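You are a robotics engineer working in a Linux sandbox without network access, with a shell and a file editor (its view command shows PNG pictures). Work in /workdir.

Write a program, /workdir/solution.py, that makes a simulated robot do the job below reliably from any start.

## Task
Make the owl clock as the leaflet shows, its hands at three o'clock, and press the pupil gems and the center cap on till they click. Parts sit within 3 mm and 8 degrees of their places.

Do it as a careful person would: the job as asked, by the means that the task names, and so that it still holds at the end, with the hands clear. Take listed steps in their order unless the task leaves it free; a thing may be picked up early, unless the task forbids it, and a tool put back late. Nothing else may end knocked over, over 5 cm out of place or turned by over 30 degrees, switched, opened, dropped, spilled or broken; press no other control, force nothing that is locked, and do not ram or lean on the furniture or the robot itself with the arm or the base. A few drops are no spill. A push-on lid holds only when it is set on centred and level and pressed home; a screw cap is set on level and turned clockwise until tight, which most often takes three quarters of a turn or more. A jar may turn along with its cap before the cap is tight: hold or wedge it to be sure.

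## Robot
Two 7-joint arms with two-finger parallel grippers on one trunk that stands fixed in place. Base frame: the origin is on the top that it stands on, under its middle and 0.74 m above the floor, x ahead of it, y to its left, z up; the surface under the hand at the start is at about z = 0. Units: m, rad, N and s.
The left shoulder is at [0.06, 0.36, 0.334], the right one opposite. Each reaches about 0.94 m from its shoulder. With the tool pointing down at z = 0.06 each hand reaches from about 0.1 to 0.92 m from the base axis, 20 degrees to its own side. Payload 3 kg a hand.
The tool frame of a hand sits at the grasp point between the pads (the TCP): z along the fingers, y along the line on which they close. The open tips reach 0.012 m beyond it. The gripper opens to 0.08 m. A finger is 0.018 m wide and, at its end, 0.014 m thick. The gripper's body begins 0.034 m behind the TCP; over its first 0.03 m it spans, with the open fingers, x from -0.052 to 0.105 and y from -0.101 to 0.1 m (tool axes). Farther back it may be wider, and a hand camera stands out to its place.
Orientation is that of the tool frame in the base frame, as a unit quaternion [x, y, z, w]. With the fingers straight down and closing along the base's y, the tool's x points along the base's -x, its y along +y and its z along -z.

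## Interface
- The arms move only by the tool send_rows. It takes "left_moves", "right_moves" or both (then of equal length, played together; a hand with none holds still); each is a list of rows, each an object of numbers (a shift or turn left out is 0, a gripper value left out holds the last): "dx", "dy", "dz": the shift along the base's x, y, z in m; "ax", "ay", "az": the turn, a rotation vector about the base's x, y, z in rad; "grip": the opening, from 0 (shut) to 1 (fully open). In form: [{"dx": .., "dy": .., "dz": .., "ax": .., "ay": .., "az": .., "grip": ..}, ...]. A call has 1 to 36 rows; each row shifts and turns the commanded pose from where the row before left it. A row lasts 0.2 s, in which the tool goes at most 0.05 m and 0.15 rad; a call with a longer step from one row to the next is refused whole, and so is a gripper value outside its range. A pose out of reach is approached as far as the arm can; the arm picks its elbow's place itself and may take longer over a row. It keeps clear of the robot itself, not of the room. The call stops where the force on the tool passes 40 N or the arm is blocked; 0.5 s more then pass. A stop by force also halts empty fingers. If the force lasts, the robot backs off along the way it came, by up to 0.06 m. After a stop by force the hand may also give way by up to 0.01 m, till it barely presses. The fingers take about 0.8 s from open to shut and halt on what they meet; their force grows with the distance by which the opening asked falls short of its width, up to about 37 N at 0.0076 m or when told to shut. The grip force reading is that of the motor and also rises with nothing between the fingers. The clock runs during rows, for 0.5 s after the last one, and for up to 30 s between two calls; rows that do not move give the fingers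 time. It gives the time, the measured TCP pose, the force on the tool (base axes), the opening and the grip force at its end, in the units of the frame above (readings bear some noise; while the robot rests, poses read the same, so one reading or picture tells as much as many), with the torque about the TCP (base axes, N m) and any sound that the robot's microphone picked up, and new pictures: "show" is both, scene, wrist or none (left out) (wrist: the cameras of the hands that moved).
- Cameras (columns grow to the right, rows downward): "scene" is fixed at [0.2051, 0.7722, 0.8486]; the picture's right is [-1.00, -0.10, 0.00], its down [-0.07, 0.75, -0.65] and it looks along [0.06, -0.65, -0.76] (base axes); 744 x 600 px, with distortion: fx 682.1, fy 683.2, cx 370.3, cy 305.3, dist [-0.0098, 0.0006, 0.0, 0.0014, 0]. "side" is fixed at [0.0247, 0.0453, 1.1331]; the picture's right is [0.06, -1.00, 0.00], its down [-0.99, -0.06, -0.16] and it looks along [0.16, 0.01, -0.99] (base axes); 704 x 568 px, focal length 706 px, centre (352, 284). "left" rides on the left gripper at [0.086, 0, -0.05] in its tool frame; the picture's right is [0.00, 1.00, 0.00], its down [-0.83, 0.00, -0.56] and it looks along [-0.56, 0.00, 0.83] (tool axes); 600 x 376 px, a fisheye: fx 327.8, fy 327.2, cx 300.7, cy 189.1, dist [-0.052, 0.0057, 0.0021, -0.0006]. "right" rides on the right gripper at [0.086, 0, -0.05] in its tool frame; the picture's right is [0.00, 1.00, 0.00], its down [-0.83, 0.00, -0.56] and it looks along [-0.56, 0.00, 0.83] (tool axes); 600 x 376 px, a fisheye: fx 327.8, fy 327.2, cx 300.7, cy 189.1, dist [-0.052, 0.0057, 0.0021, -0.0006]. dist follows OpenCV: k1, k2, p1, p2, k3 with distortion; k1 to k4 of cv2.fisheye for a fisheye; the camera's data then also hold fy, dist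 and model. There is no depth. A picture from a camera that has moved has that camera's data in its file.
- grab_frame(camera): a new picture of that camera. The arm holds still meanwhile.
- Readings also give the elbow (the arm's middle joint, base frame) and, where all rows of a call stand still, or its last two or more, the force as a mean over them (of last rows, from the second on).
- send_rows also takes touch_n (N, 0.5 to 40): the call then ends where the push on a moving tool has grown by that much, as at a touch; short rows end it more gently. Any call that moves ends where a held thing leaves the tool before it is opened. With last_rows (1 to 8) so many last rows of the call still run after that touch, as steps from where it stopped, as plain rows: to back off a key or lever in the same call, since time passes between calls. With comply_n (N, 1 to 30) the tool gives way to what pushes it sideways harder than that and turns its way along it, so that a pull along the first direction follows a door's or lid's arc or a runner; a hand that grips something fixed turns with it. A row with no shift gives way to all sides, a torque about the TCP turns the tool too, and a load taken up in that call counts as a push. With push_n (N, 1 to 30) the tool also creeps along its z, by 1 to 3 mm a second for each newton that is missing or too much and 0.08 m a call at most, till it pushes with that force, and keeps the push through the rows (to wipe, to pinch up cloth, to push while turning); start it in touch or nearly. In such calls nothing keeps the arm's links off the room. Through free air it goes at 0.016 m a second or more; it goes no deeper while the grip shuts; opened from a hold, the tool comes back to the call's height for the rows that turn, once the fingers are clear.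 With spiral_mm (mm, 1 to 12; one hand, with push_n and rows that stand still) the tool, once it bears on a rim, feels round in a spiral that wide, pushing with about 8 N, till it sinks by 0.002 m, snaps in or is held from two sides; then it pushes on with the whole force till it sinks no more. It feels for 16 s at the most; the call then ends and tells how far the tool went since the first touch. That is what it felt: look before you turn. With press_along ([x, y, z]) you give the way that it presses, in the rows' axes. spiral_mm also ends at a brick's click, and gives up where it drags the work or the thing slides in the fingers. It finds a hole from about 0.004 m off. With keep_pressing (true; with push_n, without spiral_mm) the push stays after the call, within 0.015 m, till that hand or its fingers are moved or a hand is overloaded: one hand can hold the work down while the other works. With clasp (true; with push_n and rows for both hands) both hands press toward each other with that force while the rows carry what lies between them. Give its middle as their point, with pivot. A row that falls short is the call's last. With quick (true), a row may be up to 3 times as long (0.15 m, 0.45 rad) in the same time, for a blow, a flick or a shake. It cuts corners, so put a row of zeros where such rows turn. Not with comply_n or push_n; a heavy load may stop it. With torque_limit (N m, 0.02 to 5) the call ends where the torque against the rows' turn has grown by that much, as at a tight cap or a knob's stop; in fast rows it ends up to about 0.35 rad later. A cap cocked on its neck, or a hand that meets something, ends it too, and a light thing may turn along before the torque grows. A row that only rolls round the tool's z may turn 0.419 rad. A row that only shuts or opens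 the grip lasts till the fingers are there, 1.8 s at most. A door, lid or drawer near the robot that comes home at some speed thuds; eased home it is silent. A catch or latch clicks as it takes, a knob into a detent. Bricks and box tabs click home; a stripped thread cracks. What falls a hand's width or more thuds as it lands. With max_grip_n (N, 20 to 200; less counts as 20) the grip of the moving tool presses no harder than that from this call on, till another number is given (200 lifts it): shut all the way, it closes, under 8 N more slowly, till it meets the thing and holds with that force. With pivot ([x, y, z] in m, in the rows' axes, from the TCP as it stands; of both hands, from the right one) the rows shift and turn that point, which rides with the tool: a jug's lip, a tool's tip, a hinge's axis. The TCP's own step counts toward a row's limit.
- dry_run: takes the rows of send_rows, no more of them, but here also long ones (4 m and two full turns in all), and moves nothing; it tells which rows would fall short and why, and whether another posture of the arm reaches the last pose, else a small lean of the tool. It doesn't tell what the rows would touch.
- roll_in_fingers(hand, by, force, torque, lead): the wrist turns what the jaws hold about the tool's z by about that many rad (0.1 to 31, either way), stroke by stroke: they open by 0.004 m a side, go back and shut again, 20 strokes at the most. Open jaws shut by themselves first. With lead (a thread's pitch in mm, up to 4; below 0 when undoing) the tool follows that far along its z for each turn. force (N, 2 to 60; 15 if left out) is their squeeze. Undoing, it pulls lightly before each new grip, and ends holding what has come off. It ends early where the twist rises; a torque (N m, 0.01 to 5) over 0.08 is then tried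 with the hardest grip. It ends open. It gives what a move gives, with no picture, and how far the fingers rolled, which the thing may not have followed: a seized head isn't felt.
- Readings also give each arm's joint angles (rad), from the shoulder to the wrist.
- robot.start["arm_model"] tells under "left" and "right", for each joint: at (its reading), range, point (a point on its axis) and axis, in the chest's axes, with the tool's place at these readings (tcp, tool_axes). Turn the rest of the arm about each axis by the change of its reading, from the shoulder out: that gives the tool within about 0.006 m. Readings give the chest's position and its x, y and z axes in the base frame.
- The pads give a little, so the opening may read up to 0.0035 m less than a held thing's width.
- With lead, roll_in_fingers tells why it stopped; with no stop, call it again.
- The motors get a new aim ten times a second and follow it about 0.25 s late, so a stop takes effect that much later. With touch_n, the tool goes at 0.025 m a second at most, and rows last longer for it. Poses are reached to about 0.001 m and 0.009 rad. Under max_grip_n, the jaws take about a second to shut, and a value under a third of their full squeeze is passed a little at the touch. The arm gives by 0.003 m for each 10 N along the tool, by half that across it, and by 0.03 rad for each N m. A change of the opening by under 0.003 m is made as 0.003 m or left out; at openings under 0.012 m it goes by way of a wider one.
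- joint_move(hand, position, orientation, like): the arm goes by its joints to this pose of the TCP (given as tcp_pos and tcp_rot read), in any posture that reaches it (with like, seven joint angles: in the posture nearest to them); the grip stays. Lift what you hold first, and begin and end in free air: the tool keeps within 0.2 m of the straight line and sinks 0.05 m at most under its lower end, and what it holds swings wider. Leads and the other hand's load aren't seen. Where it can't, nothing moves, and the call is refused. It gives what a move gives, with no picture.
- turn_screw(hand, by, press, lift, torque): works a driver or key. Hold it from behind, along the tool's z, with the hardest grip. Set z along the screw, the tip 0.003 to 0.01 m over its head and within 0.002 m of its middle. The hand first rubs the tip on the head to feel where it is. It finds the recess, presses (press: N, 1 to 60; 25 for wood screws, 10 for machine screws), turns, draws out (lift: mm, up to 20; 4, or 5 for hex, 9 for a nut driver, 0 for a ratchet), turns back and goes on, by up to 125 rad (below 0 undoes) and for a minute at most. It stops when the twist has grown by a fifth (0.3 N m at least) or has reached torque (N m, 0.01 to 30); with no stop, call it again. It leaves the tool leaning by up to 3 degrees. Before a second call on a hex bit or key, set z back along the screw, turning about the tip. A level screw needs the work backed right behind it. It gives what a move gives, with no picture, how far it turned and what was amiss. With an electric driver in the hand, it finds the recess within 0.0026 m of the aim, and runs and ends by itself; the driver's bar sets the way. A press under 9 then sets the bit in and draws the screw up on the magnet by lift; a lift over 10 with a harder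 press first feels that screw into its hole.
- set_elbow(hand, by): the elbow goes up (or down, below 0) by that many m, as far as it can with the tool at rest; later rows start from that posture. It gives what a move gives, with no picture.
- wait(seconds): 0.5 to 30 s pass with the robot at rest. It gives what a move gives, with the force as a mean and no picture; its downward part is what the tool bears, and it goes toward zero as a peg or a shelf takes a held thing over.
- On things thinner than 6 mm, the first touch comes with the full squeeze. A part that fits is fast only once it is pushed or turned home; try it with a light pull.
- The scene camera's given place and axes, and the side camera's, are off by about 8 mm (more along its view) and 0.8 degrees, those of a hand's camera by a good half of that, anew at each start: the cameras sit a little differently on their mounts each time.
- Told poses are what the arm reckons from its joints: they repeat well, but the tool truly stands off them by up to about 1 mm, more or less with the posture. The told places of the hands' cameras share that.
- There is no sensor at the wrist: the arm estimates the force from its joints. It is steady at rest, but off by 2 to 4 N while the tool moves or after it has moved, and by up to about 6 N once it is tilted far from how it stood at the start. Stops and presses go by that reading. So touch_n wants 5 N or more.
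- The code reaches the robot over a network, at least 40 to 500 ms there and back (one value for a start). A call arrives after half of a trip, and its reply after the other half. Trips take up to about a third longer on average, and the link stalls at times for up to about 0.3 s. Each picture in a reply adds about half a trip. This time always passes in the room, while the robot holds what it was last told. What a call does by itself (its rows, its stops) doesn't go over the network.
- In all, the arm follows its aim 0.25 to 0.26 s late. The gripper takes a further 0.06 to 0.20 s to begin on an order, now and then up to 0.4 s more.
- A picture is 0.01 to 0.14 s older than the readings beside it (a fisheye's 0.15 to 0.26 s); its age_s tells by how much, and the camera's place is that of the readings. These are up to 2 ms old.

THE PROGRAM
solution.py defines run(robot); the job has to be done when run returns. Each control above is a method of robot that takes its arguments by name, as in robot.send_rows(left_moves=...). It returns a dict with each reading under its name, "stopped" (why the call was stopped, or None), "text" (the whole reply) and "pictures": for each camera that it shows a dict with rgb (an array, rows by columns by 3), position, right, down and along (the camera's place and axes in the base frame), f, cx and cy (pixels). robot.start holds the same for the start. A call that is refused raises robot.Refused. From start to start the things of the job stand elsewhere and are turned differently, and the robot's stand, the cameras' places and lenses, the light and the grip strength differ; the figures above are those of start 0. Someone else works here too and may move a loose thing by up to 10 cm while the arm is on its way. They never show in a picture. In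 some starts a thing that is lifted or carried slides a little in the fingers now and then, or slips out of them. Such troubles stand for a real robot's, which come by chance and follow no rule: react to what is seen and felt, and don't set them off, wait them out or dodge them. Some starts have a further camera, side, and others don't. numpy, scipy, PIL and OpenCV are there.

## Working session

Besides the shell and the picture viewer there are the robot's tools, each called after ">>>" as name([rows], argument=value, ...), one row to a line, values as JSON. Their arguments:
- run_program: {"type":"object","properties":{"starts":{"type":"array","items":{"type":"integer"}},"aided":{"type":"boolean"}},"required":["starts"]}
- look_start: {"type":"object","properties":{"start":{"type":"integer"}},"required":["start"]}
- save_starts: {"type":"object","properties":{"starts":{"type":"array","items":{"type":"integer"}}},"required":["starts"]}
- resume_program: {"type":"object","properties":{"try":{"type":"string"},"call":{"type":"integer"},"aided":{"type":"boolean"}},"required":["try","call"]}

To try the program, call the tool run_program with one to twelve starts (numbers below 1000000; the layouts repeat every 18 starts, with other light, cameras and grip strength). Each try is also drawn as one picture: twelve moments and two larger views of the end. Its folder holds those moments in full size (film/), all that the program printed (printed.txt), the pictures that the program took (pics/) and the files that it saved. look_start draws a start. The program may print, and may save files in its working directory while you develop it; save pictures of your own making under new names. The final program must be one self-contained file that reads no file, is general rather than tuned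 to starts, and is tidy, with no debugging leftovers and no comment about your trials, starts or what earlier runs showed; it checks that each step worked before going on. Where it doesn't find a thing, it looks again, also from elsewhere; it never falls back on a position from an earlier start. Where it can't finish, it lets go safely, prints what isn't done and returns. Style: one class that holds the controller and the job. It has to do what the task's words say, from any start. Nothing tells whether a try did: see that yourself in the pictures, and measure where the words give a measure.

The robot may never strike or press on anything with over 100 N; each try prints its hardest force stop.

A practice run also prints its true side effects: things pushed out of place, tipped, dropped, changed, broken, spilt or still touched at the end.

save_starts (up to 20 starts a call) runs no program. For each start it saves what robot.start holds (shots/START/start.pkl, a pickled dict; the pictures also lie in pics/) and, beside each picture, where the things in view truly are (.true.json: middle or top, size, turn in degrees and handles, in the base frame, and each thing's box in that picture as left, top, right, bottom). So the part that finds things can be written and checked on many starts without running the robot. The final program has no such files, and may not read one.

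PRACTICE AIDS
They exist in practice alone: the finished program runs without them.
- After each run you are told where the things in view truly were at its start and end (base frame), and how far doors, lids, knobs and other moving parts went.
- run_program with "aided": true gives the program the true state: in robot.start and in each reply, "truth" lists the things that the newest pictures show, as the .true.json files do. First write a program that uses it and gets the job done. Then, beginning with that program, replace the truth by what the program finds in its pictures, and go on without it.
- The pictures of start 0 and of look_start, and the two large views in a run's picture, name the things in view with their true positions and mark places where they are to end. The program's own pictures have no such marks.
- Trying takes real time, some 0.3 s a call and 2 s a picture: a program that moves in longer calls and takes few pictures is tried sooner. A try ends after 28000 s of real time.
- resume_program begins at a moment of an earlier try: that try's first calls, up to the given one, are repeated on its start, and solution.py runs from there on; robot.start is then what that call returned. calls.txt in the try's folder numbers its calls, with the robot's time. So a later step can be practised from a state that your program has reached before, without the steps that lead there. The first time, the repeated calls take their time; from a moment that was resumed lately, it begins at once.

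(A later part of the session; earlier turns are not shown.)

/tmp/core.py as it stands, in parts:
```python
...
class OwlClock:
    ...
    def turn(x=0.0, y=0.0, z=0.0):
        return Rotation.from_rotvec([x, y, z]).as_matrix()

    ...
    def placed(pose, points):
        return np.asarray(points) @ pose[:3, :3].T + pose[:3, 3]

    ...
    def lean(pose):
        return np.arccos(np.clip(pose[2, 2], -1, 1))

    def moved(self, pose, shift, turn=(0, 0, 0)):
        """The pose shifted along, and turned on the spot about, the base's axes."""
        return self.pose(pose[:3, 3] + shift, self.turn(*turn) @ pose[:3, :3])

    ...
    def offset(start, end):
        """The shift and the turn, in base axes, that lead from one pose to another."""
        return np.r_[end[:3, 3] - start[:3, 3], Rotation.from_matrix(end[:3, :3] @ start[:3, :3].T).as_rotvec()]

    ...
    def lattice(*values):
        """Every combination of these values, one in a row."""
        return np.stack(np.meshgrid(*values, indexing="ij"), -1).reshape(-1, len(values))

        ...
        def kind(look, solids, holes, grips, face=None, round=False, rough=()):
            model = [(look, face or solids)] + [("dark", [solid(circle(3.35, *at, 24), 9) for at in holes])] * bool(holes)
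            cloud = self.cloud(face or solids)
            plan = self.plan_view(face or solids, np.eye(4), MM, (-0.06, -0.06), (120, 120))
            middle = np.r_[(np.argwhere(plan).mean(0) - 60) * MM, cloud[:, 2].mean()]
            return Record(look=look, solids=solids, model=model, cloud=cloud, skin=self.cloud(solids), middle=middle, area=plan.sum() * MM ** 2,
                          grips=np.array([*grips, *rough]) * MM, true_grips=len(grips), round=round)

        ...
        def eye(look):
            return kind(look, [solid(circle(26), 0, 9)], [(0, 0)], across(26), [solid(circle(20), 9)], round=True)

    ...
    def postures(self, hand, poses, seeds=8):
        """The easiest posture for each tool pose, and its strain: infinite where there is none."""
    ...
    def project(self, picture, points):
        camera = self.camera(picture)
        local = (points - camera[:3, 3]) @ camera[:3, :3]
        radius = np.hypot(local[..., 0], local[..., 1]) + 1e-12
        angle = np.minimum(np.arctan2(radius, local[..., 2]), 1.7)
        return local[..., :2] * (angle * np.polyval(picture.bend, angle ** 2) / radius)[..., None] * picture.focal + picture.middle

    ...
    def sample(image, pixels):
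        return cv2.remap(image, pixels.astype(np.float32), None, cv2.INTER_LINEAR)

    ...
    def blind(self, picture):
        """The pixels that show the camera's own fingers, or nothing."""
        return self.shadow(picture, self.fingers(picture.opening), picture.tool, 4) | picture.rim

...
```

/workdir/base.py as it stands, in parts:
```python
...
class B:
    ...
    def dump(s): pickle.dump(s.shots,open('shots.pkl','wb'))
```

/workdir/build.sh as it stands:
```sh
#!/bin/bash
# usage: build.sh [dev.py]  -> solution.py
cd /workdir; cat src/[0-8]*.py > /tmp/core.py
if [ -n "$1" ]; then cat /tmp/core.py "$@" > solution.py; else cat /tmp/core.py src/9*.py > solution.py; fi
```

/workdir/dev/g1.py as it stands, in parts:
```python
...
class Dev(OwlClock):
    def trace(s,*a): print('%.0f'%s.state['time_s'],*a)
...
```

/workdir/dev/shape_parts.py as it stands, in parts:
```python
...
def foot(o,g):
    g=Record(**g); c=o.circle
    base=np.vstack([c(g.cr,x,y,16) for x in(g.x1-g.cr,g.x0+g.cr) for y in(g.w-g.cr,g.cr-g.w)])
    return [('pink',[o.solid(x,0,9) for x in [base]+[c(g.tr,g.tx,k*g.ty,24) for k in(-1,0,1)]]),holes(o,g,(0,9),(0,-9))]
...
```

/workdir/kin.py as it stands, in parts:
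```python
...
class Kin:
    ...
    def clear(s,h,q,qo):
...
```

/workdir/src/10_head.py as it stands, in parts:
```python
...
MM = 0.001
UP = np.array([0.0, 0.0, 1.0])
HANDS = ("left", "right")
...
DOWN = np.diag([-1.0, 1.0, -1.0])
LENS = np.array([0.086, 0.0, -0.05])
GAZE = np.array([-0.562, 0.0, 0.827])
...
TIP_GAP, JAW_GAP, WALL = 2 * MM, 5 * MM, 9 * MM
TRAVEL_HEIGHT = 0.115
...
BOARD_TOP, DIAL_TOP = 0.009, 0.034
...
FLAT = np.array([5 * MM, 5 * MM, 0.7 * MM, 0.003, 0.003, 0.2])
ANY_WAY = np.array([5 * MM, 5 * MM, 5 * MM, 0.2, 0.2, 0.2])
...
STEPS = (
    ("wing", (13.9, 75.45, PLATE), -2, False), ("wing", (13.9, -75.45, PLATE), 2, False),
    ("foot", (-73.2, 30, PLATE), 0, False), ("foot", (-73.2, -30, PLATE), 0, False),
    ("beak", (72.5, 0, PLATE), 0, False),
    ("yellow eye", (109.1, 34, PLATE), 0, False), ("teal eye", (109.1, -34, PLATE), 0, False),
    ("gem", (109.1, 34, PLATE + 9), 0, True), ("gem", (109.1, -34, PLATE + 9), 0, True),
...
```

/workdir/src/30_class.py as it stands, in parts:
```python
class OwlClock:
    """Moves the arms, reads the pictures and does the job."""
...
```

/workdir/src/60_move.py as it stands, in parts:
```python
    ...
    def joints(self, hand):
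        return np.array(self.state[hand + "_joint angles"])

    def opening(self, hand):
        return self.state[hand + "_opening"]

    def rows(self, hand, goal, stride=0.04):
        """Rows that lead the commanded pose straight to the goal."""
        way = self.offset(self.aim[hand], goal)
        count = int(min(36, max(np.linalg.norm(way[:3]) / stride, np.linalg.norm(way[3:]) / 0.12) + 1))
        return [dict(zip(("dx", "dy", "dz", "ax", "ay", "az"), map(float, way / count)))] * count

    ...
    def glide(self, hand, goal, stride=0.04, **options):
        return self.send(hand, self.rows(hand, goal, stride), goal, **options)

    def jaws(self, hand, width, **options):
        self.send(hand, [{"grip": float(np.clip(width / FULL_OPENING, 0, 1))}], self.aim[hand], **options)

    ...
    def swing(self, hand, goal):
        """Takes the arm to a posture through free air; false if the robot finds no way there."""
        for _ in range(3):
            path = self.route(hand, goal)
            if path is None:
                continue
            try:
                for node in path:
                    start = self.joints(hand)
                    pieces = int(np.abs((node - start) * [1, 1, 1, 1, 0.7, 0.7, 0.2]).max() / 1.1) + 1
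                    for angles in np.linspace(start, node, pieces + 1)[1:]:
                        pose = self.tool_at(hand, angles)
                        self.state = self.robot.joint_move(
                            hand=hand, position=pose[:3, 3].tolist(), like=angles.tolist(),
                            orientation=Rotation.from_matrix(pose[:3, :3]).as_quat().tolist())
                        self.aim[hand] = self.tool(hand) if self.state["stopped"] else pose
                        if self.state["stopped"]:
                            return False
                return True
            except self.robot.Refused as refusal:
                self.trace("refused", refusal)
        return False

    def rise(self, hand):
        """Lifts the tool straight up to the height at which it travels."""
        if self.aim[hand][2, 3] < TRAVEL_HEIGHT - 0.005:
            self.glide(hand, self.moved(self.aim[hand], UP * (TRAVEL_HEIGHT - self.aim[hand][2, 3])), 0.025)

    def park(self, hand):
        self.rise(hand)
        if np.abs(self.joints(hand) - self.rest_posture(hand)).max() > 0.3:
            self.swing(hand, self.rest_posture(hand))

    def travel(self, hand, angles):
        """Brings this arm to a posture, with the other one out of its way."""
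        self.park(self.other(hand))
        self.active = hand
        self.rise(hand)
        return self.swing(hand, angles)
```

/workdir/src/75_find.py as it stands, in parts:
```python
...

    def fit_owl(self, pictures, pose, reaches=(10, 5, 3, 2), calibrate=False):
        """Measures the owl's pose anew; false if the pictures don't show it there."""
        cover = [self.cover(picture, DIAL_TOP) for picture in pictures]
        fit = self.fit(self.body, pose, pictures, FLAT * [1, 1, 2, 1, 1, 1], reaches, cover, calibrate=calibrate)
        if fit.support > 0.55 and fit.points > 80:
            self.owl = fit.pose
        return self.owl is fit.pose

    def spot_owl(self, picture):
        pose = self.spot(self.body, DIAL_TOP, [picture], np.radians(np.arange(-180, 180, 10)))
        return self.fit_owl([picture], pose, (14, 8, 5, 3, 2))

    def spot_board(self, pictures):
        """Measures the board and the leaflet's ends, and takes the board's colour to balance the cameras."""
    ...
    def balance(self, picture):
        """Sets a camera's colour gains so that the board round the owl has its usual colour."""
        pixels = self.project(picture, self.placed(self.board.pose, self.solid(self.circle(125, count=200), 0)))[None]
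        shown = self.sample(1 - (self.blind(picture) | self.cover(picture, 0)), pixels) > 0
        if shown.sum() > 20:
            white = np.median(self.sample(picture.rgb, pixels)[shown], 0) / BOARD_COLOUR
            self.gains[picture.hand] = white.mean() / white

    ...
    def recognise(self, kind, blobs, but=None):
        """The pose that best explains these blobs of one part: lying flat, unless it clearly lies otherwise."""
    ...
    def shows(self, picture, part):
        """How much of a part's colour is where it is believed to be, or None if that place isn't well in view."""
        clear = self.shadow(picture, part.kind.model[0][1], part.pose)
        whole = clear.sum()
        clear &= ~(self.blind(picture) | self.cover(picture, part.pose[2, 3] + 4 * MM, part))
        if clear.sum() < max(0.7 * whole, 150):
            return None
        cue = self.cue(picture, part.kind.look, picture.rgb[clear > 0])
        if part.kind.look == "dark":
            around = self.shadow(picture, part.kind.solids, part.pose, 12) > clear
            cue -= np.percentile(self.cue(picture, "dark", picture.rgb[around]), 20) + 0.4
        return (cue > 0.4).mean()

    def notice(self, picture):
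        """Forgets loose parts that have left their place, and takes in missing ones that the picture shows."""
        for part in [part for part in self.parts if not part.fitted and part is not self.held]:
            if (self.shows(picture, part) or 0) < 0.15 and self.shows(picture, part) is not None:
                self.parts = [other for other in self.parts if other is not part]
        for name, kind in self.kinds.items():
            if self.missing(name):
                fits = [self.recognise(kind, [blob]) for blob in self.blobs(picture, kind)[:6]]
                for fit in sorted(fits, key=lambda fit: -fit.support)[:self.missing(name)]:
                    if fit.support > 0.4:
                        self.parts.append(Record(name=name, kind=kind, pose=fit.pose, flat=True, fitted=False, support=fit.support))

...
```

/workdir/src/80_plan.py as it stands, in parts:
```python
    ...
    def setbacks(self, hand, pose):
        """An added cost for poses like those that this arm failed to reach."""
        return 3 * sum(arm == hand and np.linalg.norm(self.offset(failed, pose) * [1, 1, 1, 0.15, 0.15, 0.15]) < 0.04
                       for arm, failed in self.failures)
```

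```bash
cd /workdir
cat > src/85_job.py <<'E'

    # ------------------------------------------------------------------ looking

    def look(self, place, distance, hands=HANDS, unlike=(), slant=0.4):
        """A picture of a place, from a side and with a turn of the hand unlike those of earlier pictures; or None."""
        heading, pitch, far = self.lattice(np.arange(0, 2 * np.pi, np.pi / 8), [-0.1, 0.15, 0.4, 0.7], [distance, distance + 0.06]).T
        poses = np.tile(np.eye(4), (len(pitch), 1, 1))
        poses[:, :3, :3] = Rotation.from_euler("ZY", np.c_[heading, pitch]).as_matrix() @ DOWN
        gaze = poses[:, :3, :3] @ GAZE
        poses[:, :3, 3] = place - gaze * far[:, None] - poses[:, :3, :3] @ LENS
        poses[:, 2, 3] = np.maximum(poses[:, 2, 3], TRAVEL_HEIGHT)
        costs = 2 * np.abs(np.arccos(-gaze[:, 2]) - slant) + 8 * (far - distance)
        for earlier in unlike:
            costs += 8 * np.maximum(0.5 - np.arccos(np.clip(gaze @ earlier.told[:3, 2], -1, 1)), 0)
            costs += 0.5 * np.maximum(poses[:, :3, 1] @ earlier.tool[:3, 1], 0)
        options = []
        for hand in hands:
            angles, strain = self.postures(hand, poses)
            effort = 0.1 * np.abs(angles - self.joints(hand)).max(1) if hand == self.active else 0.6
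            options += [(cost, hand, angles[k], poses[k]) for k, cost in enumerate(costs + strain + effort) if np.isfinite(cost)]
        for _ in range(min(6, len(options))):
            _, hand, angles, pose = min(options, key=lambda option: option[0] + self.setbacks(option[1], option[3]))
            if self.travel(hand, angles):
                return self.snap(hand)
            self.failures.append((hand, pose))
        return None

    def find_owl(self, hands=HANDS):
        """Looks for the owl from several places; the picture that shows it, or None."""
        pictures = []
        for y in (0.05 if self.owl is None else self.owl[1, 3], 0.2, -0.1, 0.35, -0.25):
            picture = self.look(np.array([0.32, y, 0.0]), 0.4, hands, pictures[-1:], 0.15)
            if picture is not None:
                pictures.append(picture)
                if self.spot_owl(picture):
                    return picture
        return None

    def calibrate(self, hand):
        """Measures how a camera sits on its hand, from four sides of the owl."""
        for _ in range(4):
            pictures = []
            for distance, slant in ((0.2, 0.3), (0.16, 0.55), (0.16, 0.55), (0.17, 0.4)):
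                pictures += filter(None, [self.look(self.placed(self.owl, [0.02, 0, 0]), distance, [hand], pictures, slant)])
            if len(pictures) > 2 and self.spot_owl(pictures[-1]):
                start = self.pose([*self.owl[:2, 3], DIAL_TOP], self.turn(z=self.heading(self.owl)))
                fit = self.fit(self.body, start, pictures, FLAT, (20, 12, 6, 3, 2, 2), calibrate=True)
                if min(np.mean(np.abs(misses) < 1) for misses in fit.misses) > 0.6:
                    self.owl = fit.pose
                    return True
            self.mount[hand] = np.zeros(6)
            self.find_owl([hand])
        return False

    def survey(self):
        """Finds the owl and the board, calibrates both cameras and takes stock of the parts."""
        first = self.find_owl(["left"])
        if first is None:
            return False
        self.spot_board([first])
        for hand, side in zip(HANDS, (1, -1)):
            if not self.calibrate(hand):
                return False
            places = self.board.pose[:3, 3] + np.array([[-0.05, 0, 0], [0, 0.22 * side, 0]])
            pictures = list(filter(None, [self.look(place, 0.36, [hand], slant=0.15) for place in places]))
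            if hand == "left":
                self.spot_board(pictures)
            for picture in pictures:
                self.balance(picture)
                self.notice(picture)
        return True

    def search(self, name, near):
        """Looks for a missing part, first near a place and then all over the table, twice."""
        places = [near] + [self.board.pose[:3, 3] + [x, y, 0] for x in (0.02, -0.19) for y in (0, 0.25, -0.25)]
        seen = [[] for _ in places]
        for least in (0.3, 0.1):
            for place, pictures in zip(places, seen):
                picture = self.look(place * [1, 1, 0], 0.28, unlike=pictures, slant=0.2)
                if picture is not None:
                    pictures.append(picture)
                    self.keep_track(picture, least)
                    if self.loose(name):
                        return

    def keep_track(self, picture, least=0.4):
        """Brings the owl and the loose parts up to date with a picture."""
        if self.sample(1 - self.blind(picture), self.project(picture, self.owl[None, None, :3, 3])).any():
            _ = self.fit_owl([picture], self.owl) or self.spot_owl(picture)
        self.notice(picture, least)

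    def loose(self, name):
        return [part for part in self.parts if part.name == name and not part.fitted]

    def forget(self, part):
        self.parts = [other for other in self.parts if other is not part]

    def inspect(self, part):
        """Measures how a part lies from two close views; forgets it if it isn't there."""
        blobs, pictures = [], []
        for _ in range(4):
            place = blobs[-1].place if blobs else self.placed(part.pose, part.kind.middle)
            picture = self.look(place, 0.18, [pictures[0].hand] if len(pictures) == 1 else HANDS, pictures)
            if picture is None:
                continue
            pictures.append(picture)
            near = sorted(self.blobs(picture, part.kind, part), key=lambda blob: np.linalg.norm(blob.place - place))
            blobs = blobs[-1:] + near[:1] if near and np.linalg.norm(near[0].place - place) < 0.13 else []
            if len(blobs) == 2:
                fit = self.recognise(part.kind, blobs, part)
                if fit.support > 0.65:
                    part.pose, part.flat = fit.pose, fit.flat
                    self.keep_track(picture)
                    return True
            elif not blobs and len(pictures) > 1:
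                break
        self.forget(part)
        return False

    # ------------------------------------------------------------------ handling a part

    def approach(self, hand, goal, stride=0.02, touch=12):
        """Moves on from where the tool truly stands, and stops at a touch."""
        self.aim[hand] = self.tool(hand)
        return self.glide(hand, goal, stride, touch_n=touch)

    def fit_part(self, part, pose, pictures, slack, reaches=(10, 5, 3, 2), axes=np.eye(3)):
        cover = [self.cover(picture, pose[2, 3] + 4 * MM, part) for picture in pictures]
        slack = slack * ([1, 1, 1, 1, 1, 0.01] if part.kind.round else 1)
        return self.fit(part.kind.model, pose, pictures, slack, reaches, cover, axes)

    def holding(self, hand):
        return abs(self.opening(hand) + 1.5 * MM - self.held.width) < 4 * MM

    def pick(self, part, plan):
        """Takes the part, watching it on the way down, and lifts it; true if it is held."""
        hand, grasp = plan.hand, plan.grasp
        if not self.travel(hand, plan.above):
            self.failures.append((hand, grasp.pose))
            return False
        self.jaws(hand, grasp.width + 2 * JAW_GAP)
        planned, pictures = part.pose, []
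        back = UP - grasp.pose[:3, 1] * grasp.pose[2, 1]
        slack = FLAT if part.flat else ANY_WAY * [1, 1, 0.4, 0.15, 0.15, 1]
        for height in (0.06, 0.025, 0):
            goal = self.moved(part.pose @ np.linalg.inv(planned) @ grasp.pose, back * height)
            if not (self.approach(hand, goal) if pictures else self.glide(hand, goal)):
                self.failures.append((hand, grasp.pose))
                return False
            pictures.append(self.snap(hand))
            fit = self.fit_part(part, np.c_[planned[:, :3], [*part.pose[:2, 3], planned[2, 3], 1]], pictures, slack, (12, 6, 3, 2))
            if np.mean(np.abs(fit.misses[-1]) < 1) < 0.5 and height:
                return False
            part.pose = fit.pose
        steady = slack * [1, 1, 0.01 if part.flat else 1, 3, 3, 1]
        before = self.fit_part(part, part.pose, pictures[-1:], steady, (4, 2))
        self.jaws(hand, 0)
        self.held, part.width = part, grasp.width
        picture = self.snap(hand)
        part.grasp = np.linalg.inv(picture.tool) @ part.pose if part.flat else grasp.hold
        after = self.fit_part(part, picture.tool @ part.grasp, [picture], steady, (8, 5, 3, 2))
        if not self.holding(hand):
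            self.let_go(hand)
            return False
        if min(before.support, after.support) > 0.4:
            part.grasp = np.linalg.inv(picture.tool) @ self.moved(after.pose, part.pose[:3, 3] - before.pose[:3, 3])
        part.sight = np.linalg.inv(picture.tool) @ after.pose
        self.glide(hand, self.moved(self.aim[hand], back * 0.03), 0.01)
        self.rise(hand)
        return self.holding(hand)

    def let_go(self, hand):
        """Opens the fingers a little and lifts them clear."""
        part, self.held = self.held, None
        part.pose = self.tool(hand) @ part.grasp
        self.jaws(hand, part.width + 2 * JAW_GAP)
        self.glide(hand, self.moved(self.aim[hand], UP * 0.05), 0.0125)

    def follow_hold(self, picture):
        """Measures whether the held part has slid in the fingers, and takes that into account; returns how far."""
        part, inward = self.held, np.linalg.inv(picture.tool)
        slack = np.array([3 * MM, 0.2 * MM, 3 * MM, 0.01, 0.2, 0.01])
        still = self.fit_part(part, picture.tool @ part.sight, [picture], slack * 0.03, (2,), picture.tool[:3, :3])
        free = self.fit_part(part, picture.tool @ part.sight, [picture], slack, (12, 6, 3, 2), picture.tool[:3, :3])
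        if free.support < max(still.support + 0.15, 0.5):
            return 0.0
        slid = inward @ free.pose @ np.linalg.inv(part.sight)
        way = np.linalg.norm(self.offset(part.sight, slid @ part.sight) * [1, 1, 1, 0.02, 0.02, 0.02])
        part.grasp, part.sight = slid @ part.grasp, slid @ part.sight
        return way

    def lay(self, plan):
        """Lays the held part down on the board."""
        hand, part = plan.hand, self.held
        if not self.travel(hand, plan.over) or not self.holding(hand):
            return False
        picture = self.snap(hand)
        self.follow_hold(picture)
        lowest = self.placed(plan.put @ part.grasp, part.kind.skin)[:, 2].min()
        goal = self.moved(plan.put, UP * (self.board.pose[2, 3] - lowest))
        self.glide(hand, self.moved(goal, UP * 0.025), 0.02)
        self.approach(hand, self.moved(goal, -UP * MM), 0.004, 6)
        self.let_go(hand)
        part.pose = self.pose([*part.pose[:2, 3], BOARD_TOP], self.turn(z=self.heading(part.pose)))
        return True

    def put_on(self, plan, step):
        """Sets the held part on its pegs and pushes it home; true if it went there."""
        hand, part = plan.hand, self.held
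        seat = np.linalg.inv(self.owl) @ plan.put @ plan.grasp.hold
        entry = (28 * MM if step[1][0] == 0 else 17.3 * MM if step[1][0] > 100 else 8.3 * MM) - seat[2, 3]

        def tool(height):
            return self.moved(self.owl @ seat @ np.linalg.inv(part.grasp), UP * height)

        if not self.travel(hand, plan.over):
            self.failures.append((hand, plan.put))
            return False
        for attempt in range(3):
            pictures = []
            for height in (0.05, entry + 0.014):
                if not self.glide(hand, tool(max(height, entry + 0.014)), 0.02) or not self.holding(hand):
                    return False
                pictures.append(self.snap(hand))
                self.follow_hold(pictures[-1])
                if not self.fit_owl(pictures, self.owl):
                    return False
            self.approach(hand, tool(entry + 0.007))
            self.approach(hand, tool(entry + 0.002))
            self.approach(hand, tool(-1.5 * MM), 0.003, 10)
            if step[3] and self.offset(tool(0), self.tool(hand))[2] < entry - 1.5 * MM:
                self.send(hand, [{}] * 10, push_n=28, press_along=[0, 0, -1])
            if self.offset(tool(0), self.tool(hand))[2] < 2 * MM:
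                self.let_go(hand)
                return True
            self.glide(hand, self.moved(self.aim[hand], UP * (entry + 0.01)), 0.01)
        return False

    def seated(self, part, step, picture):
        """Whether the picture shows the part home on its seat."""
        if not self.fit_owl([picture], self.owl):
            return False
        seat = self.owl @ self.seat(step)
        fit = self.fit_part(part, seat, [picture], np.array([0.4 * MM, 0.4 * MM, 3 * MM, 0.05, 0.05, 0.1]), (6, 3, 2))
        off = self.offset(seat, fit.pose)
        return fit.support > 0.6 and np.linalg.norm(off[:3]) < 2 * MM and np.linalg.norm(off[3:]) < 0.08

    def do_step(self, step):
        """Brings one part to its seat, by way of the board if need be; true once it is seen there."""
        near, detour = self.owl[:3, 3], 2.0
        for _ in range(8):
            goal = self.owl @ self.seat(step)
            if not self.loose(step[0]):
                self.search(step[0], near)
            if not self.loose(step[0]):
                return False
            part = min(self.loose(step[0]), key=lambda part: np.linalg.norm(part.pose[:3, 3] - goal[:3, 3]))
            near = part.pose[:3, 3]
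            if not self.inspect(part):
                continue
            plan = self.plan(part, step, detour)
            if plan is None:
                return False
            if not self.pick(part, plan):
                self.held = None
                continue
            if not plan.final:
                self.lay(plan)
                detour += 2
            elif self.put_on(plan, step):
                if self.seated(part, step, self.snap(plan.hand)):
                    part.fitted, part.seat = True, self.seat(step)
                    return True
            if self.held is not None:
                return False
        return False

    def build(self):
        if not self.survey():
            print("The owl was not found; nothing is done.")
            return
        for number, step in enumerate(STEPS):
            if not self.do_step(step):
                print("Not done:", ", ".join(step[0] for step in STEPS[number:]))
                break
        for hand in HANDS:
            self.park(hand)
E
cat > src/99_run.py <<'E'


def run(robot):
    OwlClock(robot).build()
E
python3 - <<'E'
p='/workdir/src/75_find.py'; t=open(p).read()
t=t.replace("def notice(self, picture):","def notice(self, picture, least=0.4):").replace("if fit.support > 0.4:","if fit.support > least:").replace(", support=fit.support))","))")
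t=t.replace("""            if (self.shows(picture, part) or 0) < 0.15 and self.shows(picture, part) is not None:
                self.parts = [other for other in self.parts if other is not part]""","""            if self.shows(picture, part) < 0.15:
                self.forget(part)""").replace("or None if that place","or nan if that place").replace("""0.7 * whole, 150):
            return None""","""0.7 * whole, 150):
            return np.nan""")
t=t.replace("""    def fit_owl(self, pictures, pose, reaches=(10, 5, 3, 2), calibrate=False):""","""    def fit_owl(self, pictures, pose, reaches=(10, 5, 3, 2)):""")
t=t.replace("""        fit = self.fit(self.body, pose, pictures, FLAT * [1, 1, 2, 1, 1, 1], reaches, cover, calibrate=calibrate)
        if fit.support > 0.55 and fit.points > 80:
            self.owl = fit.pose
""","""        level = self.pose([*pose[:2, 3], DIAL_TOP], self.turn(z=self.heading(pose)))
        fit = self.fit(self.body, level, pictures, FLAT * [1, 1, 2, 1, 1, 1], reaches, cover)
        if fit.support > 0.55 and fit.points > 80:
            self.owl = fit.pose
            for part in self.parts:
                part.pose = self.owl @ part.seat if part.fitted else part.pose
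""")
open(p,'w').write(t)
p='/workdir/src/60_move.py'; t=open(p).read()
t=t.replace("""            except self.robot.Refused as refusal:
                self.trace("refused", refusal)
""","""            except self.robot.Refused:
                continue
""")
open(p,'w').write(t)
E
cat > dev/log.py <<'E'
import pickle,sys,copy,traceback,time
np.set_printoptions(precision=1,suppress=True,linewidth=200)
NM={'wing':'owl wing','foot':'owl foot','beak':'owl beak','yellow eye':'yellow eye disc','teal eye':'teal eye disc','gem':'pupil gem','hour hand':'hour hand','minute hand':'minute hand','cap':'center cap'}
class Spy:
    def __init__(s,r,d): s.r=r; s.d=d; s.start=r.start; s.Refused=r.Refused; s.n=0
    def __getattr__(s,name):
        def call(**k):
            s.n+=1
            try: r=getattr(s.r,name)(**k)
            except s.r.Refused as e: s.d.log('REFUSED',name,e); raise
            if r.get('truth'): s.d.truth=r['truth']
            extra={a:b for a,b in r.items() if a not in s.start and a not in('pictures','truth','text','stopped') and b is not None and 'age' not in a}
            if r.get('stopped') or (extra and name in('send_rows','joint_move')): s.d.log('REPLY',name,r.get('stopped'),extra)
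            if 'push_n' in k: s.d.log('TEXT',' / '.join(l for l in r['text'].split('\n') if not l.startswith(('left_','right_','chest')))[:500])
            return r
        return call
class Dev(OwlClock):
    def __init__(s,robot):
        s.f=open('log.txt','w'); s.dump=[]; s.truth=None; s.depth=0
        super().__init__(Spy(robot,s))
    def log(s,*a): print('%4.0f #%d'%(s.state['time_s'],s.robot.n)+' '*s.depth,*a,file=s.f,flush=True)
    def snap(s,hand):
        p=super().snap(hand); p.n=len(s.dump)
        q=copy.copy(p); q.rgb=np.round(p.rgb).astype(np.uint8); q.by=sys._getframe(1).f_code.co_name; q.truth=s.truth
        q.state=dict(owl=s.owl,mount=copy.deepcopy(s.mount),gains=dict(s.gains),leaflet=s.leaflet,wall=s.wall,board=s.board,held=[i for i,x in enumerate(s.parts) if x is s.held],parts=[{k:v for k,v in vars(x).items() if k!='kind'} for x in s.parts])
        s.dump.append(q); return p
    def fit(s,model,pose,pictures,slack,*a,**k):
        f=super().fit(model,pose,pictures,slack,*a,**k); who=sys._getframe(1).f_code.co_name; up=sys._getframe(2).f_code.co_name
        if who!='best':
            e=s.offset(pose,f.pose)
            if up in('pick','follow_hold'): e=np.r_[e[:3]@pictures[-1].tool[:3,:3],e[3:]@pictures[-1].tool[:3,:3]]
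            s.log('fit',up,'owl' if model is s.body else model[0][0],[p.n for p in pictures],'s%.2f n%d'%(f.support,f.points),e[:3]*1e3,np.degrees(e[3:]))
        return f
    def send(s,hand,rows,goal=None,**k):
        ok=super().send(hand,rows,goal,**k)
        if k or not ok or 'grip' in rows[0]:
            e=s.offset(goal,s.tool(hand)) if goal is not None else np.zeros(6)
            s.log('send',hand[0],ok,k or rows[0].get('grip',''),'z%.1f'%(s.tool(hand)[2,3]*1e3),e[:3]*1e3,np.degrees(e[3:]),'F',np.array(s.state[hand+'_ft_force']),'w%.1f'%(s.opening(hand)*1e3))
        return ok
def show(v):
    if isinstance(v,Record):
        if hasattr(v,'grasp') and hasattr(v,'above'): return 'plan(%s final=%s cost %.1f g%.1f w%.0f z%s yaw%.0f>%.0f put%s)'%(v.hand,v.final,v.cost,v.grasp.cost,v.grasp.width*1e3,np.round(v.grasp.pose[:3,2],2).tolist(),np.degrees(OwlClock.heading(v.grasp.pose@np.diag([-1,1,-1,1]))),np.degrees(OwlClock.heading(v.put@np.diag([-1,1,-1,1]))),(v.put[:3,3]*1e3).round())
        if hasattr(v,'name'): return '%s%s h%.0f l%.0f%s'%(v.name,v.pose[:3,3]*1e3,np.degrees(OwlClock.heading(v.pose)),np.degrees(OwlClock.lean(v.pose)),'' if v.flat else ' TILTED')
        if hasattr(v,'rgb'): return 'pic%d'%v.n
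        if hasattr(v,'support'): return 'fit s%.2f %s'%(v.support,getattr(v,'flat',''))
    return str(v[0]) if isinstance(v,tuple) else str(v)[:40] if not isinstance(v,(np.ndarray,list)) else '..'
def wrap(name):
    base=getattr(OwlClock,name)
    def f(s,*a,**k):
        s.depth+=1; r=base(s,*a,**k); s.depth-=1
        if not(name in('swing','look') and r): s.log(name.upper(),*[show(x) for x in a[:1] if name!='recognise'],'->',show(r))
        if name=='calibrate': s.log('mount',s.mount[a[0]]*1e3)
        if name=='survey': s.log([show(p) for p in s.parts],s.leaflet)
        return r
    setattr(Dev,name,f)
for n in 'swing look find_owl calibrate survey search forget inspect plan pick lay put_on seated do_step recognise follow_hold set_aside drag press final_check'.split():
    if hasattr(OwlClock,n): wrap(n)
def run(robot):
    d=Dev(robot)
    try: d.build()
    except Exception: traceback.print_exc(); d.log(traceback.format_exc())
    finally: pickle.dump(d.dump,open('dump.pkl','wb'))
E
./build.sh dev/log.py; python3 -c "import solution"
```

```text
(no output)
```

>>> run_program(starts=[3], aided=true)

```text
start 3: the program ran to its end; ended at 600 s after 482 calls; force stops 0; side effects: oc gem1 is still touched; picture: runs/008_start3/film.png
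truly, at the start (base frame, m): owl clock body middle [0.325, -0.02, 0.036], turned -90.0 degrees; owl wing middle [0.288, 0.295, 0.014], turned 133.0 degrees; yellow eye disc middle [0.395, -0.177, 0.014], turned -85.0 degrees; owl foot middle [0.166, -0.074, 0.014], turned -21.0 degrees; owl wing middle [0.422, -0.324, 0.014], turned -171.0 degrees; teal eye disc middle [0.442, 0.173, 0.014], turned 99.0 degrees; owl foot middle [0.261, 0.211, 0.014], turned 134.0 degrees; owl beak middle [0.319, -0.171, 0.014], turned -70.0 degrees; hour hand middle [0.223, -0.14, 0.014], turned -108.0 degrees; minute hand middle [0.245, -0.309, 0.014], turned -13.0 degrees; pupil gem middle [0.29, 0.121, 0.016], turned -76.0 degrees; pupil gem middle [0.31, 0.18, 0.016], turned -90.0 degrees; center cap middle [0.375, -0.234, 0.016], turned 45.0 degrees; owl clock leaflet middle [0.599, 0.059, 0.133], turned -90.0 degrees; beige project board middle [0.325, -0.02, 0.005], turned -90.0 degrees
truly, at the end (base frame, m): owl clock body middle [0.324, -0.021, 0.036], turned -90.0 degrees; owl wing middle [0.3, 0.055, 0.039], turned -92.0 degrees; yellow eye disc middle [0.399, 0.013, 0.039], turned -30.0 degrees; owl foot middle [0.214, 0.011, 0.039], turned -91.0 degrees; owl wing middle [0.299, -0.095, 0.039], turned -88.0 degrees; teal eye disc middle [0.398, -0.055, 0.039], turned 60.0 degrees; owl foot middle [0.213, -0.049, 0.039], turned -91.0 degrees; owl beak middle [0.361, -0.021, 0.039], turned -91.0 degrees; hour hand middle [0.223, -0.14, 0.014], turned -108.0 degrees; minute hand middle [0.245, -0.309, 0.014], turned -13.0 degrees; pupil gem middle [0.399, 0.013, 0.05], turned -143.0 degrees; pupil gem middle [0.392, -0.501, 0.344], turned -100.0 degrees; center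 cap middle [0.398, -0.054, 0.05], turned 120.0 degrees
Not done: gem, hour hand, minute hand, cap
```

```bash
cd /workdir/runs/008_start3; wc -l log.txt; grep -v "RECOG" log.txt | cut -c1-210 | sed -n 1,52p
```

```text
547 log.txt
   6 #4   fit spot_owl owl [0] s0.92 n513 [ 0.9 -0.9  0.1] [-0.  -0.1 -0.6]
   6 #4  FIND_OWL .. -> pic0
   6 #4  fit survey pale [0] s0.93 n82 [-0.2  0.7 -0. ] [ 0.1  0.  -0.6]
  29 #17   fit spot_owl owl [4] s0.90 n719 [1.5 2.7 0. ] [ 0.1  0.3 -0.5]
  29 #17   fit f owl [1, 2, 3, 4] s0.87 n2661 [-4.9  5.1 -0. ] [-0.  -0.   0.4]
  29 #17  CALIBRATE left -> True
  29 #17  mount [ 6.9  2.6  1.2 -0.5 -1.9 -7.9]
  36 #23  fit survey pale [5, 6] s0.93 n150 [ 1.3 -0.7 -0. ] [ 0.1  0.1 -0.1]
  63 #38   fit spot_owl owl [10] s0.90 n703 [ 2.8  3.9 -3.3] [-0.1  0.2  0. ]
  63 #38   fit f owl [7, 8, 9, 10] s0.89 n2773 [-3.7 -2.2 -0.4] [-0.1 -0.  -0. ]
  63 #38  CALIBRATE right -> True
  63 #38  mount [-0.5 -1.9 -5.2 -2.7  0.   0.2]
  72 #44 SURVEY -> True
  72 #44 ['wing[ 421.5 -329.1    8.9] h-82 l0', 'foot[166.2 -71.8   8.9] h69 l0', 'beak[ 318.7 -171.3    9. ] h21 l0', 'yellow eye[ 394.4 -178.4    8.9] h87 l0', 'gem[ 374.3 -235.5    9. ] h157 l0', 'gem[289.8 
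  85 #51  INSPECT wing[284.3 291.8   8.5] h-137 l0 -> True
  85 #51  PLAN wing[284.3 291.8   8.5] h-137 l0 -> plan(right final=True cost 1.9 g1.2 w33 z[-0.11, -0.1, -0.99] yaw-137>-2 put[311.  55.  49.])
  88 #53   REPLY send_rows None {'left_mean force': [-0.33, 1.15, 0.48], 'right_mean force': [0.11, -0.35, -1.57], "right joints allow a turn about the tool's z of": [1.222, -1.396]}
  89 #53   send r True 0.5362500000000007 z114.8 [-0.  -0.2 -0.2] [-0.   0.  -0.1] F [ 0.1 -0.3 -1.6] w43.0
  89 #54   REPLY send_rows None {"right joints allow a turn about the tool's z of": [1.92, -1.396]}
  91 #56   fit pick purple [15] s0.91 n149 [ 0.1 -0.2  0.3] [-0. -0.  0.]
  91 #57   REPLY send_rows None {"right joints allow a turn about the tool's z of": [3.665, -1.396]}
  93 #57   send r True {'touch_n': 12} z48.8 [-0.   0.2 -0.6] [-0.   0.1 -0. ] F [ 0.4 -0.5  0.9] w43.0
  94 #59   fit pick purple [15, 16] s0.89 n296 [-0.   0.   0.3] [-0.1  0.   0.1]
  94 #60   REPLY send_rows None {"right joints allow a turn about the tool's z of": [4.887, -1.396]}
  96 #60   send r True {'touch_n': 12} z24.0 [-0.5  0.3 -0.3] [0.1 0.1 0.1] F [0.8 0.6 0.5] w43.0
  97 #62   fit pick purple [15, 16, 17] s0.88 n449 [0.  0.  0.3] [-0.1  0.   0. ]
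  97 #62   fit pick purple [17] s0.86 n149 [ 0.   0.1 -0. ] [-0.  0.  0.]
  97 #63   REPLY send_rows None {'left_mean force': [-0.24, 1.12, 0.5], 'right_mean force': [0.79, -0.08, 0.1], "right joints allow a turn about the tool's z of": [4.887, -1.396]}
  99 #63   send r True 0.0 z24.3 [ 0.2  0.2 -0. ] [ 0.2 -0.3 -0. ] F [ 0.8 -0.4 -0.1] w32.1
 100 #65   fit pick purple [18] s0.86 n133 [ 0.8  0.  -0.1] [ 0.1 -0.   0.7]
 100 #66   REPLY send_rows None {"right joints allow a turn about the tool's z of": [3.316, -1.396]}
 102 #67   REPLY send_rows None {"right joints allow a turn about the tool's z of": [1.222, -1.396]}
 103 #67  PICK wing[284.2 291.8   8.2] h-137 l0 -> True
 110 #70   REPLY send_rows None {"right joints allow a turn about the tool's z of": [1.571, -5.585]}
 112 #72    fit follow_hold purple [19] s0.63 n97 [ 0.  0. -0.] [ 0.  -0.3  0. ]
 112 #72    fit follow_hold purple [19] s0.97 n151 [ 1.3 -0.  -0.6] [ 0.3  0.  -0.1]
 112 #72   FOLLOW_HOLD pic19 -> 0.0014812732402040632
 112 #72   fit put_on owl [19] s0.96 n574 [ 0.   0.  -0.2] [-0.1 -0.  -0. ]
 112 #73   REPLY send_rows None {"right joints allow a turn about the tool's z of": [1.571, -5.585]}
 114 #75    fit follow_hold purple [20] s0.84 n129 [ 0.  0. -0.] [ 0.  -0.2  0. ]
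 114 #75    fit follow_hold purple [20] s0.94 n146 [ 0.4  0.  -0.1] [ 0.5 -0.2  0.1]
 114 #75   FOLLOW_HOLD pic20 -> 0.0
 114 #75   fit put_on owl [19, 20] s0.93 n1089 [-0.   0.1 -0.1] [-0.1 -0.  -0. ]
 114 #76   REPLY send_rows None {"right joints allow a turn about the tool's z of": [1.571, -5.585]}
 115 #76   send r True {'touch_n': 12} z65.1 [-0.2 -0.5  0.3] [ 0.1 -0.1 -0.3] F [ 2.2  0.2 -0.4] w32.1
 115 #77   REPLY send_rows None {"right joints allow a turn about the tool's z of": [1.745, -5.585]}
 116 #77   send r True {'touch_n': 12} z59.7 [ 0.7  1.  -0.1] [-0.5  0.2 -0.2] F [ 0.9 -0.2 -0.6] w32.1
 116 #78   REPLY send_rows None {"right joints allow a turn about the tool's z of": [1.745, -5.585]}
 118 #78   send r True {'touch_n': 10} z49.2 [-0.1 -0.2  1.6] [ 0.1 -0.1  0.3] F [ 0.4 -0.4  3.2] w32.1
 118 #79   REPLY send_rows None {'left_mean force': [-0.27, 1.21, 0.38], 'right_mean force': [0.91, 0.27, 1.48], "right joints allow a turn about the tool's z of": [1.745, -5.585]}
 119 #79   send r True 0.5362500000000007 z48.3 [0.1 0.  0.7] [ 0.1 -0.1  0.3] F [1.2 0.6 0.8] w43.0
 119 #80   REPLY send_rows None {"right joints allow a turn about the tool's z of": [1.571, -5.585]}
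```

```bash
cd /workdir/runs/008_start3; n=$(grep -n "DO_STEP teal" log.txt | cut -d: -f1); tail -n +$n log.txt | grep -v "fit pick\|FOLLOW\|touch_n': 12\|fit follow" | cut -c1-330 | head -60
```

```text
 410 #327 DO_STEP teal eye -> True
 410 #328    REPLY send_rows None {"left joints allow a turn about the tool's z of": [4.538, -2.443]}
 420 #334   RECOGNISE -> fit s1.00 True
 420 #334  INSPECT gem[289.3 120.7   8.5] h19 l0 -> True
 420 #334  PLAN gem[289.3 120.7   8.5] h19 l0 -> plan(right final=True cost 0.9 g0.5 w18 z[-0.0, 0.0, -1.0] yaw79>15 put[398.  14.  58.])
 429 #339   REPLY send_rows None {'left_mean force': [0.05, -0.38, 0.2], 'right_mean force': [1.72, -1.21, -1.4], "right joints allow a turn about the tool's z of": [2.967, -4.014]}
 430 #339   send r True 0.3550000000000001 z115.1 [-0.2 -0.3  0.1] [-0.1 -0.1 -0.1] F [ 1.8 -1.2 -1.4] w28.1
 430 #340   REPLY send_rows None {"right joints allow a turn about the tool's z of": [2.967, -4.014]}
 432 #343   REPLY send_rows None {"right joints allow a turn about the tool's z of": [2.967, -4.014]}
 436 #346   REPLY send_rows None {"right joints allow a turn about the tool's z of": [2.967, -4.189]}
 438 #349   REPLY send_rows None {'left_mean force': [-0.13, -0.46, 0.28], 'right_mean force': [2.07, -0.12, -0.11], "right joints allow a turn about the tool's z of": [2.967, -4.189]}
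 440 #349   send r True 0.0 z22.1 [-0.5  0.1 -0.4] [-0.2 -0.1  0.4] F [ 2.1  0.1 -0.2] w17.2
 441 #352   REPLY send_rows None {"right joints allow a turn about the tool's z of": [2.967, -4.014]}
 442 #353   REPLY send_rows None {"right joints allow a turn about the tool's z of": [2.967, -4.014]}
 444 #353  PICK gem[289.2 121.3   7.3] h19 l0 -> True
 446 #355   REPLY send_rows None {"right joints allow a turn about the tool's z of": [1.571, -4.887]}
 448 #357   fit put_on owl [84] s0.98 n256 [-0.4 -0.2 -0. ] [-0.  -0.   0.1]
 448 #358   REPLY send_rows None {"right joints allow a turn about the tool's z of": [2.269, -4.887]}
 450 #360   fit put_on owl [84, 85] s0.98 n485 [ 0.1 -0.1 -0.1] [-0. -0. -0.]
 450 #361   REPLY send_rows None {"right joints allow a turn about the tool's z of": [2.269, -4.887]}
 451 #362   REPLY send_rows None {"right joints allow a turn about the tool's z of": [2.269, -4.887]}
 452 #363   REPLY send_rows None {"right joints allow a turn about the tool's z of": [2.269, -4.887]}
 453 #363   send r True {'touch_n': 10} z57.7 [ 0.2 -0.2  1.9] [-0.2  0.  -0.1] F [ 2.5 -0.2  3. ] w17.2
 453 #364   REPLY send_rows None {'left_mean force': [-0.12, -0.47, 0.29], 'right_mean force': [-4.39, -6.7, 25.44], "right joints allow a turn about the tool's z of": [2.269, -4.887], 'heard': 'snap'}
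 453 #364   TEXT time_s: 455.9 / right joints allow a turn about the tool's z of: [2.269, -4.887] / heard: snap
 456 #364   send r False {'push_n': 28, 'press_along': [0, 0, -1]} z55.5 [0. 0. 0.] [0. 0. 0.] F [-5.5 -5.7 28.9] w17.2
 456 #365   REPLY send_rows None {'left_mean force': [-0.35, -0.42, 0.29], 'right_mean force': [1.36, -0.46, -0.97], "right joints allow a turn about the tool's z of": [2.269, -4.887]}
 458 #365   send r True 0.3550000000000001 z55.4 [-0.2 -0.5 -0.1] [ 0.1 -0.1  0.1] F [ 1.3 -0.3 -1.2] w28.1
 458 #366   REPLY send_rows None {"right joints allow a turn about the tool's z of": [2.269, -4.887]}
 460 #366   send r False  z93.9 [ -1.3  -0.9 -11.6] [-0.2  0.1 -0.2] F [ 0.8 -0.3 -2.1] w28.1
 460 #366  PUT_ON plan(right final=True cost 0.9 g0.5 w18 z[-0.0, 0.0, -1.0] yaw79>15 put[398.  14.  58.]) -> True
 461 #368   fit seated owl [86] s0.99 n261 [-0.4 -0.5 -0.1] [-0.  -0.  -0.2]
 461 #368   fit seated dark [86] s0.95 n71 [ 0.1  0.1 -0.9] [-0.1  3.8 -0. ]
 461 #368  SEATED gem[399.5  14.2  40.7] h-45 l0 -> True
 461 #368 DO_STEP gem -> True
 461 #369    REPLY send_rows None {"right joints allow a turn about the tool's z of": [1.571, -4.887]}
 470 #375   RECOGNISE -> fit s0.66 True
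 470 #375  INSPECT gem[ 374.1 -234.4    8.8] h70 l0 -> True
 470 #375  PLAN gem[ 374.1 -234.4    8.8] h70 l0 -> plan(left final=True cost 0.9 g0.5 w18 z[-0.0, -0.0, -1.0] yaw-65>-0 put[397. -55.  57.])
 482 #380   REPLY send_rows None {'left_mean force': [0.42, 0.62, -0.2], 'right_mean force': [1.74, 0.65, -0.87], "left joints allow a turn about the tool's z of": [4.014, -2.618]}
 484 #380   send l True 0.3549999999999999 z114.6 [-0.3  0.3 -0.4] [ 0.1  0.1 -0.1] F [ 0.4  0.6 -0.2] w28.1
 484 #381   REPLY send_rows None {"left joints allow a turn about the tool's z of": [4.014, -2.618]}
 486 #384   REPLY send_rows None {"left joints allow a turn about the tool's z of": [4.014, -2.618]}
 489 #387   REPLY send_rows None {"left joints allow a turn about the tool's z of": [4.189, -2.618]}
 492 #390   REPLY send_rows None {'left_mean force': [-1.97, 1.04, 0.56], 'right_mean force': [1.82, 0.6, -0.89], "left joints allow a turn about the tool's z of": [4.189, -2.618]}
 493 #390   send l True 0.0 z21.8 [-0.  -0.  -0.2] [0.  0.1 0.4] F [-2.   1.   0.5] w14.4
 494 #393   REPLY send_rows None {"left joints allow a turn about the tool's z of": [4.014, -2.618]}
 496 #394   REPLY send_rows None {"left joints allow a turn about the tool's z of": [4.014, -2.618]}
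 497 #394  PICK gem[ 375.7 -236.3    7. ] h70 l0 -> True
 499 #396   REPLY send_rows None {"left joints allow a turn about the tool's z of": [5.236, -1.745]}
 501 #398   fit put_on owl [93] s0.99 n263 [0.5 0.4 0.2] [-0.  -0.  -0.2]
 501 #399   REPLY send_rows None {"left joints allow a turn about the tool's z of": [5.236, -1.92]}
 503 #401   fit put_on owl [93, 94] s0.98 n505 [0.1 0.  0.1] [-0.  -0.1  0. ]
 503 #402   REPLY send_rows None {"left joints allow a turn about the tool's z of": [5.236, -1.92]}
 504 #403   REPLY send_rows None {"left joints allow a turn about the tool's z of": [5.236, -1.92]}
 505 #404   REPLY send_rows stopped in row 5 (left hand): the force on the tool changed by as much as was asked; the commanded pose now lies on the row's line, as far along as the tool got {"left joints allow a turn about the tool's z of": [5.236, -1.92], 'stopped in row 5 (left hand)': "the force on the tool changed by as much 
 507 #404   send l False {'touch_n': 10} z64.1 [ 0.7 -0.6  6.4] [ 0.3  0.2 -0.4] F [0.5 0.6 0.3] w14.3
 507 #405   REPLY send_rows None {'left_mean force': [-5.55, 5.19, 22.28], 'right_mean force': [1.82, 0.63, -0.87], "left joints allow a turn about the tool's z of": [5.236, -1.92]}
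 507 #405   TEXT time_s: 509.5 / left joints allow a turn about the tool's z of: [5.236, -1.92]
 510 #405   send l False {'push_n': 28, 'press_along': [0, 0, -1]} z56.0 [0. 0. 0.] [0. 0. 0.] F [-5.1  7.4 26.7] w14.6
```

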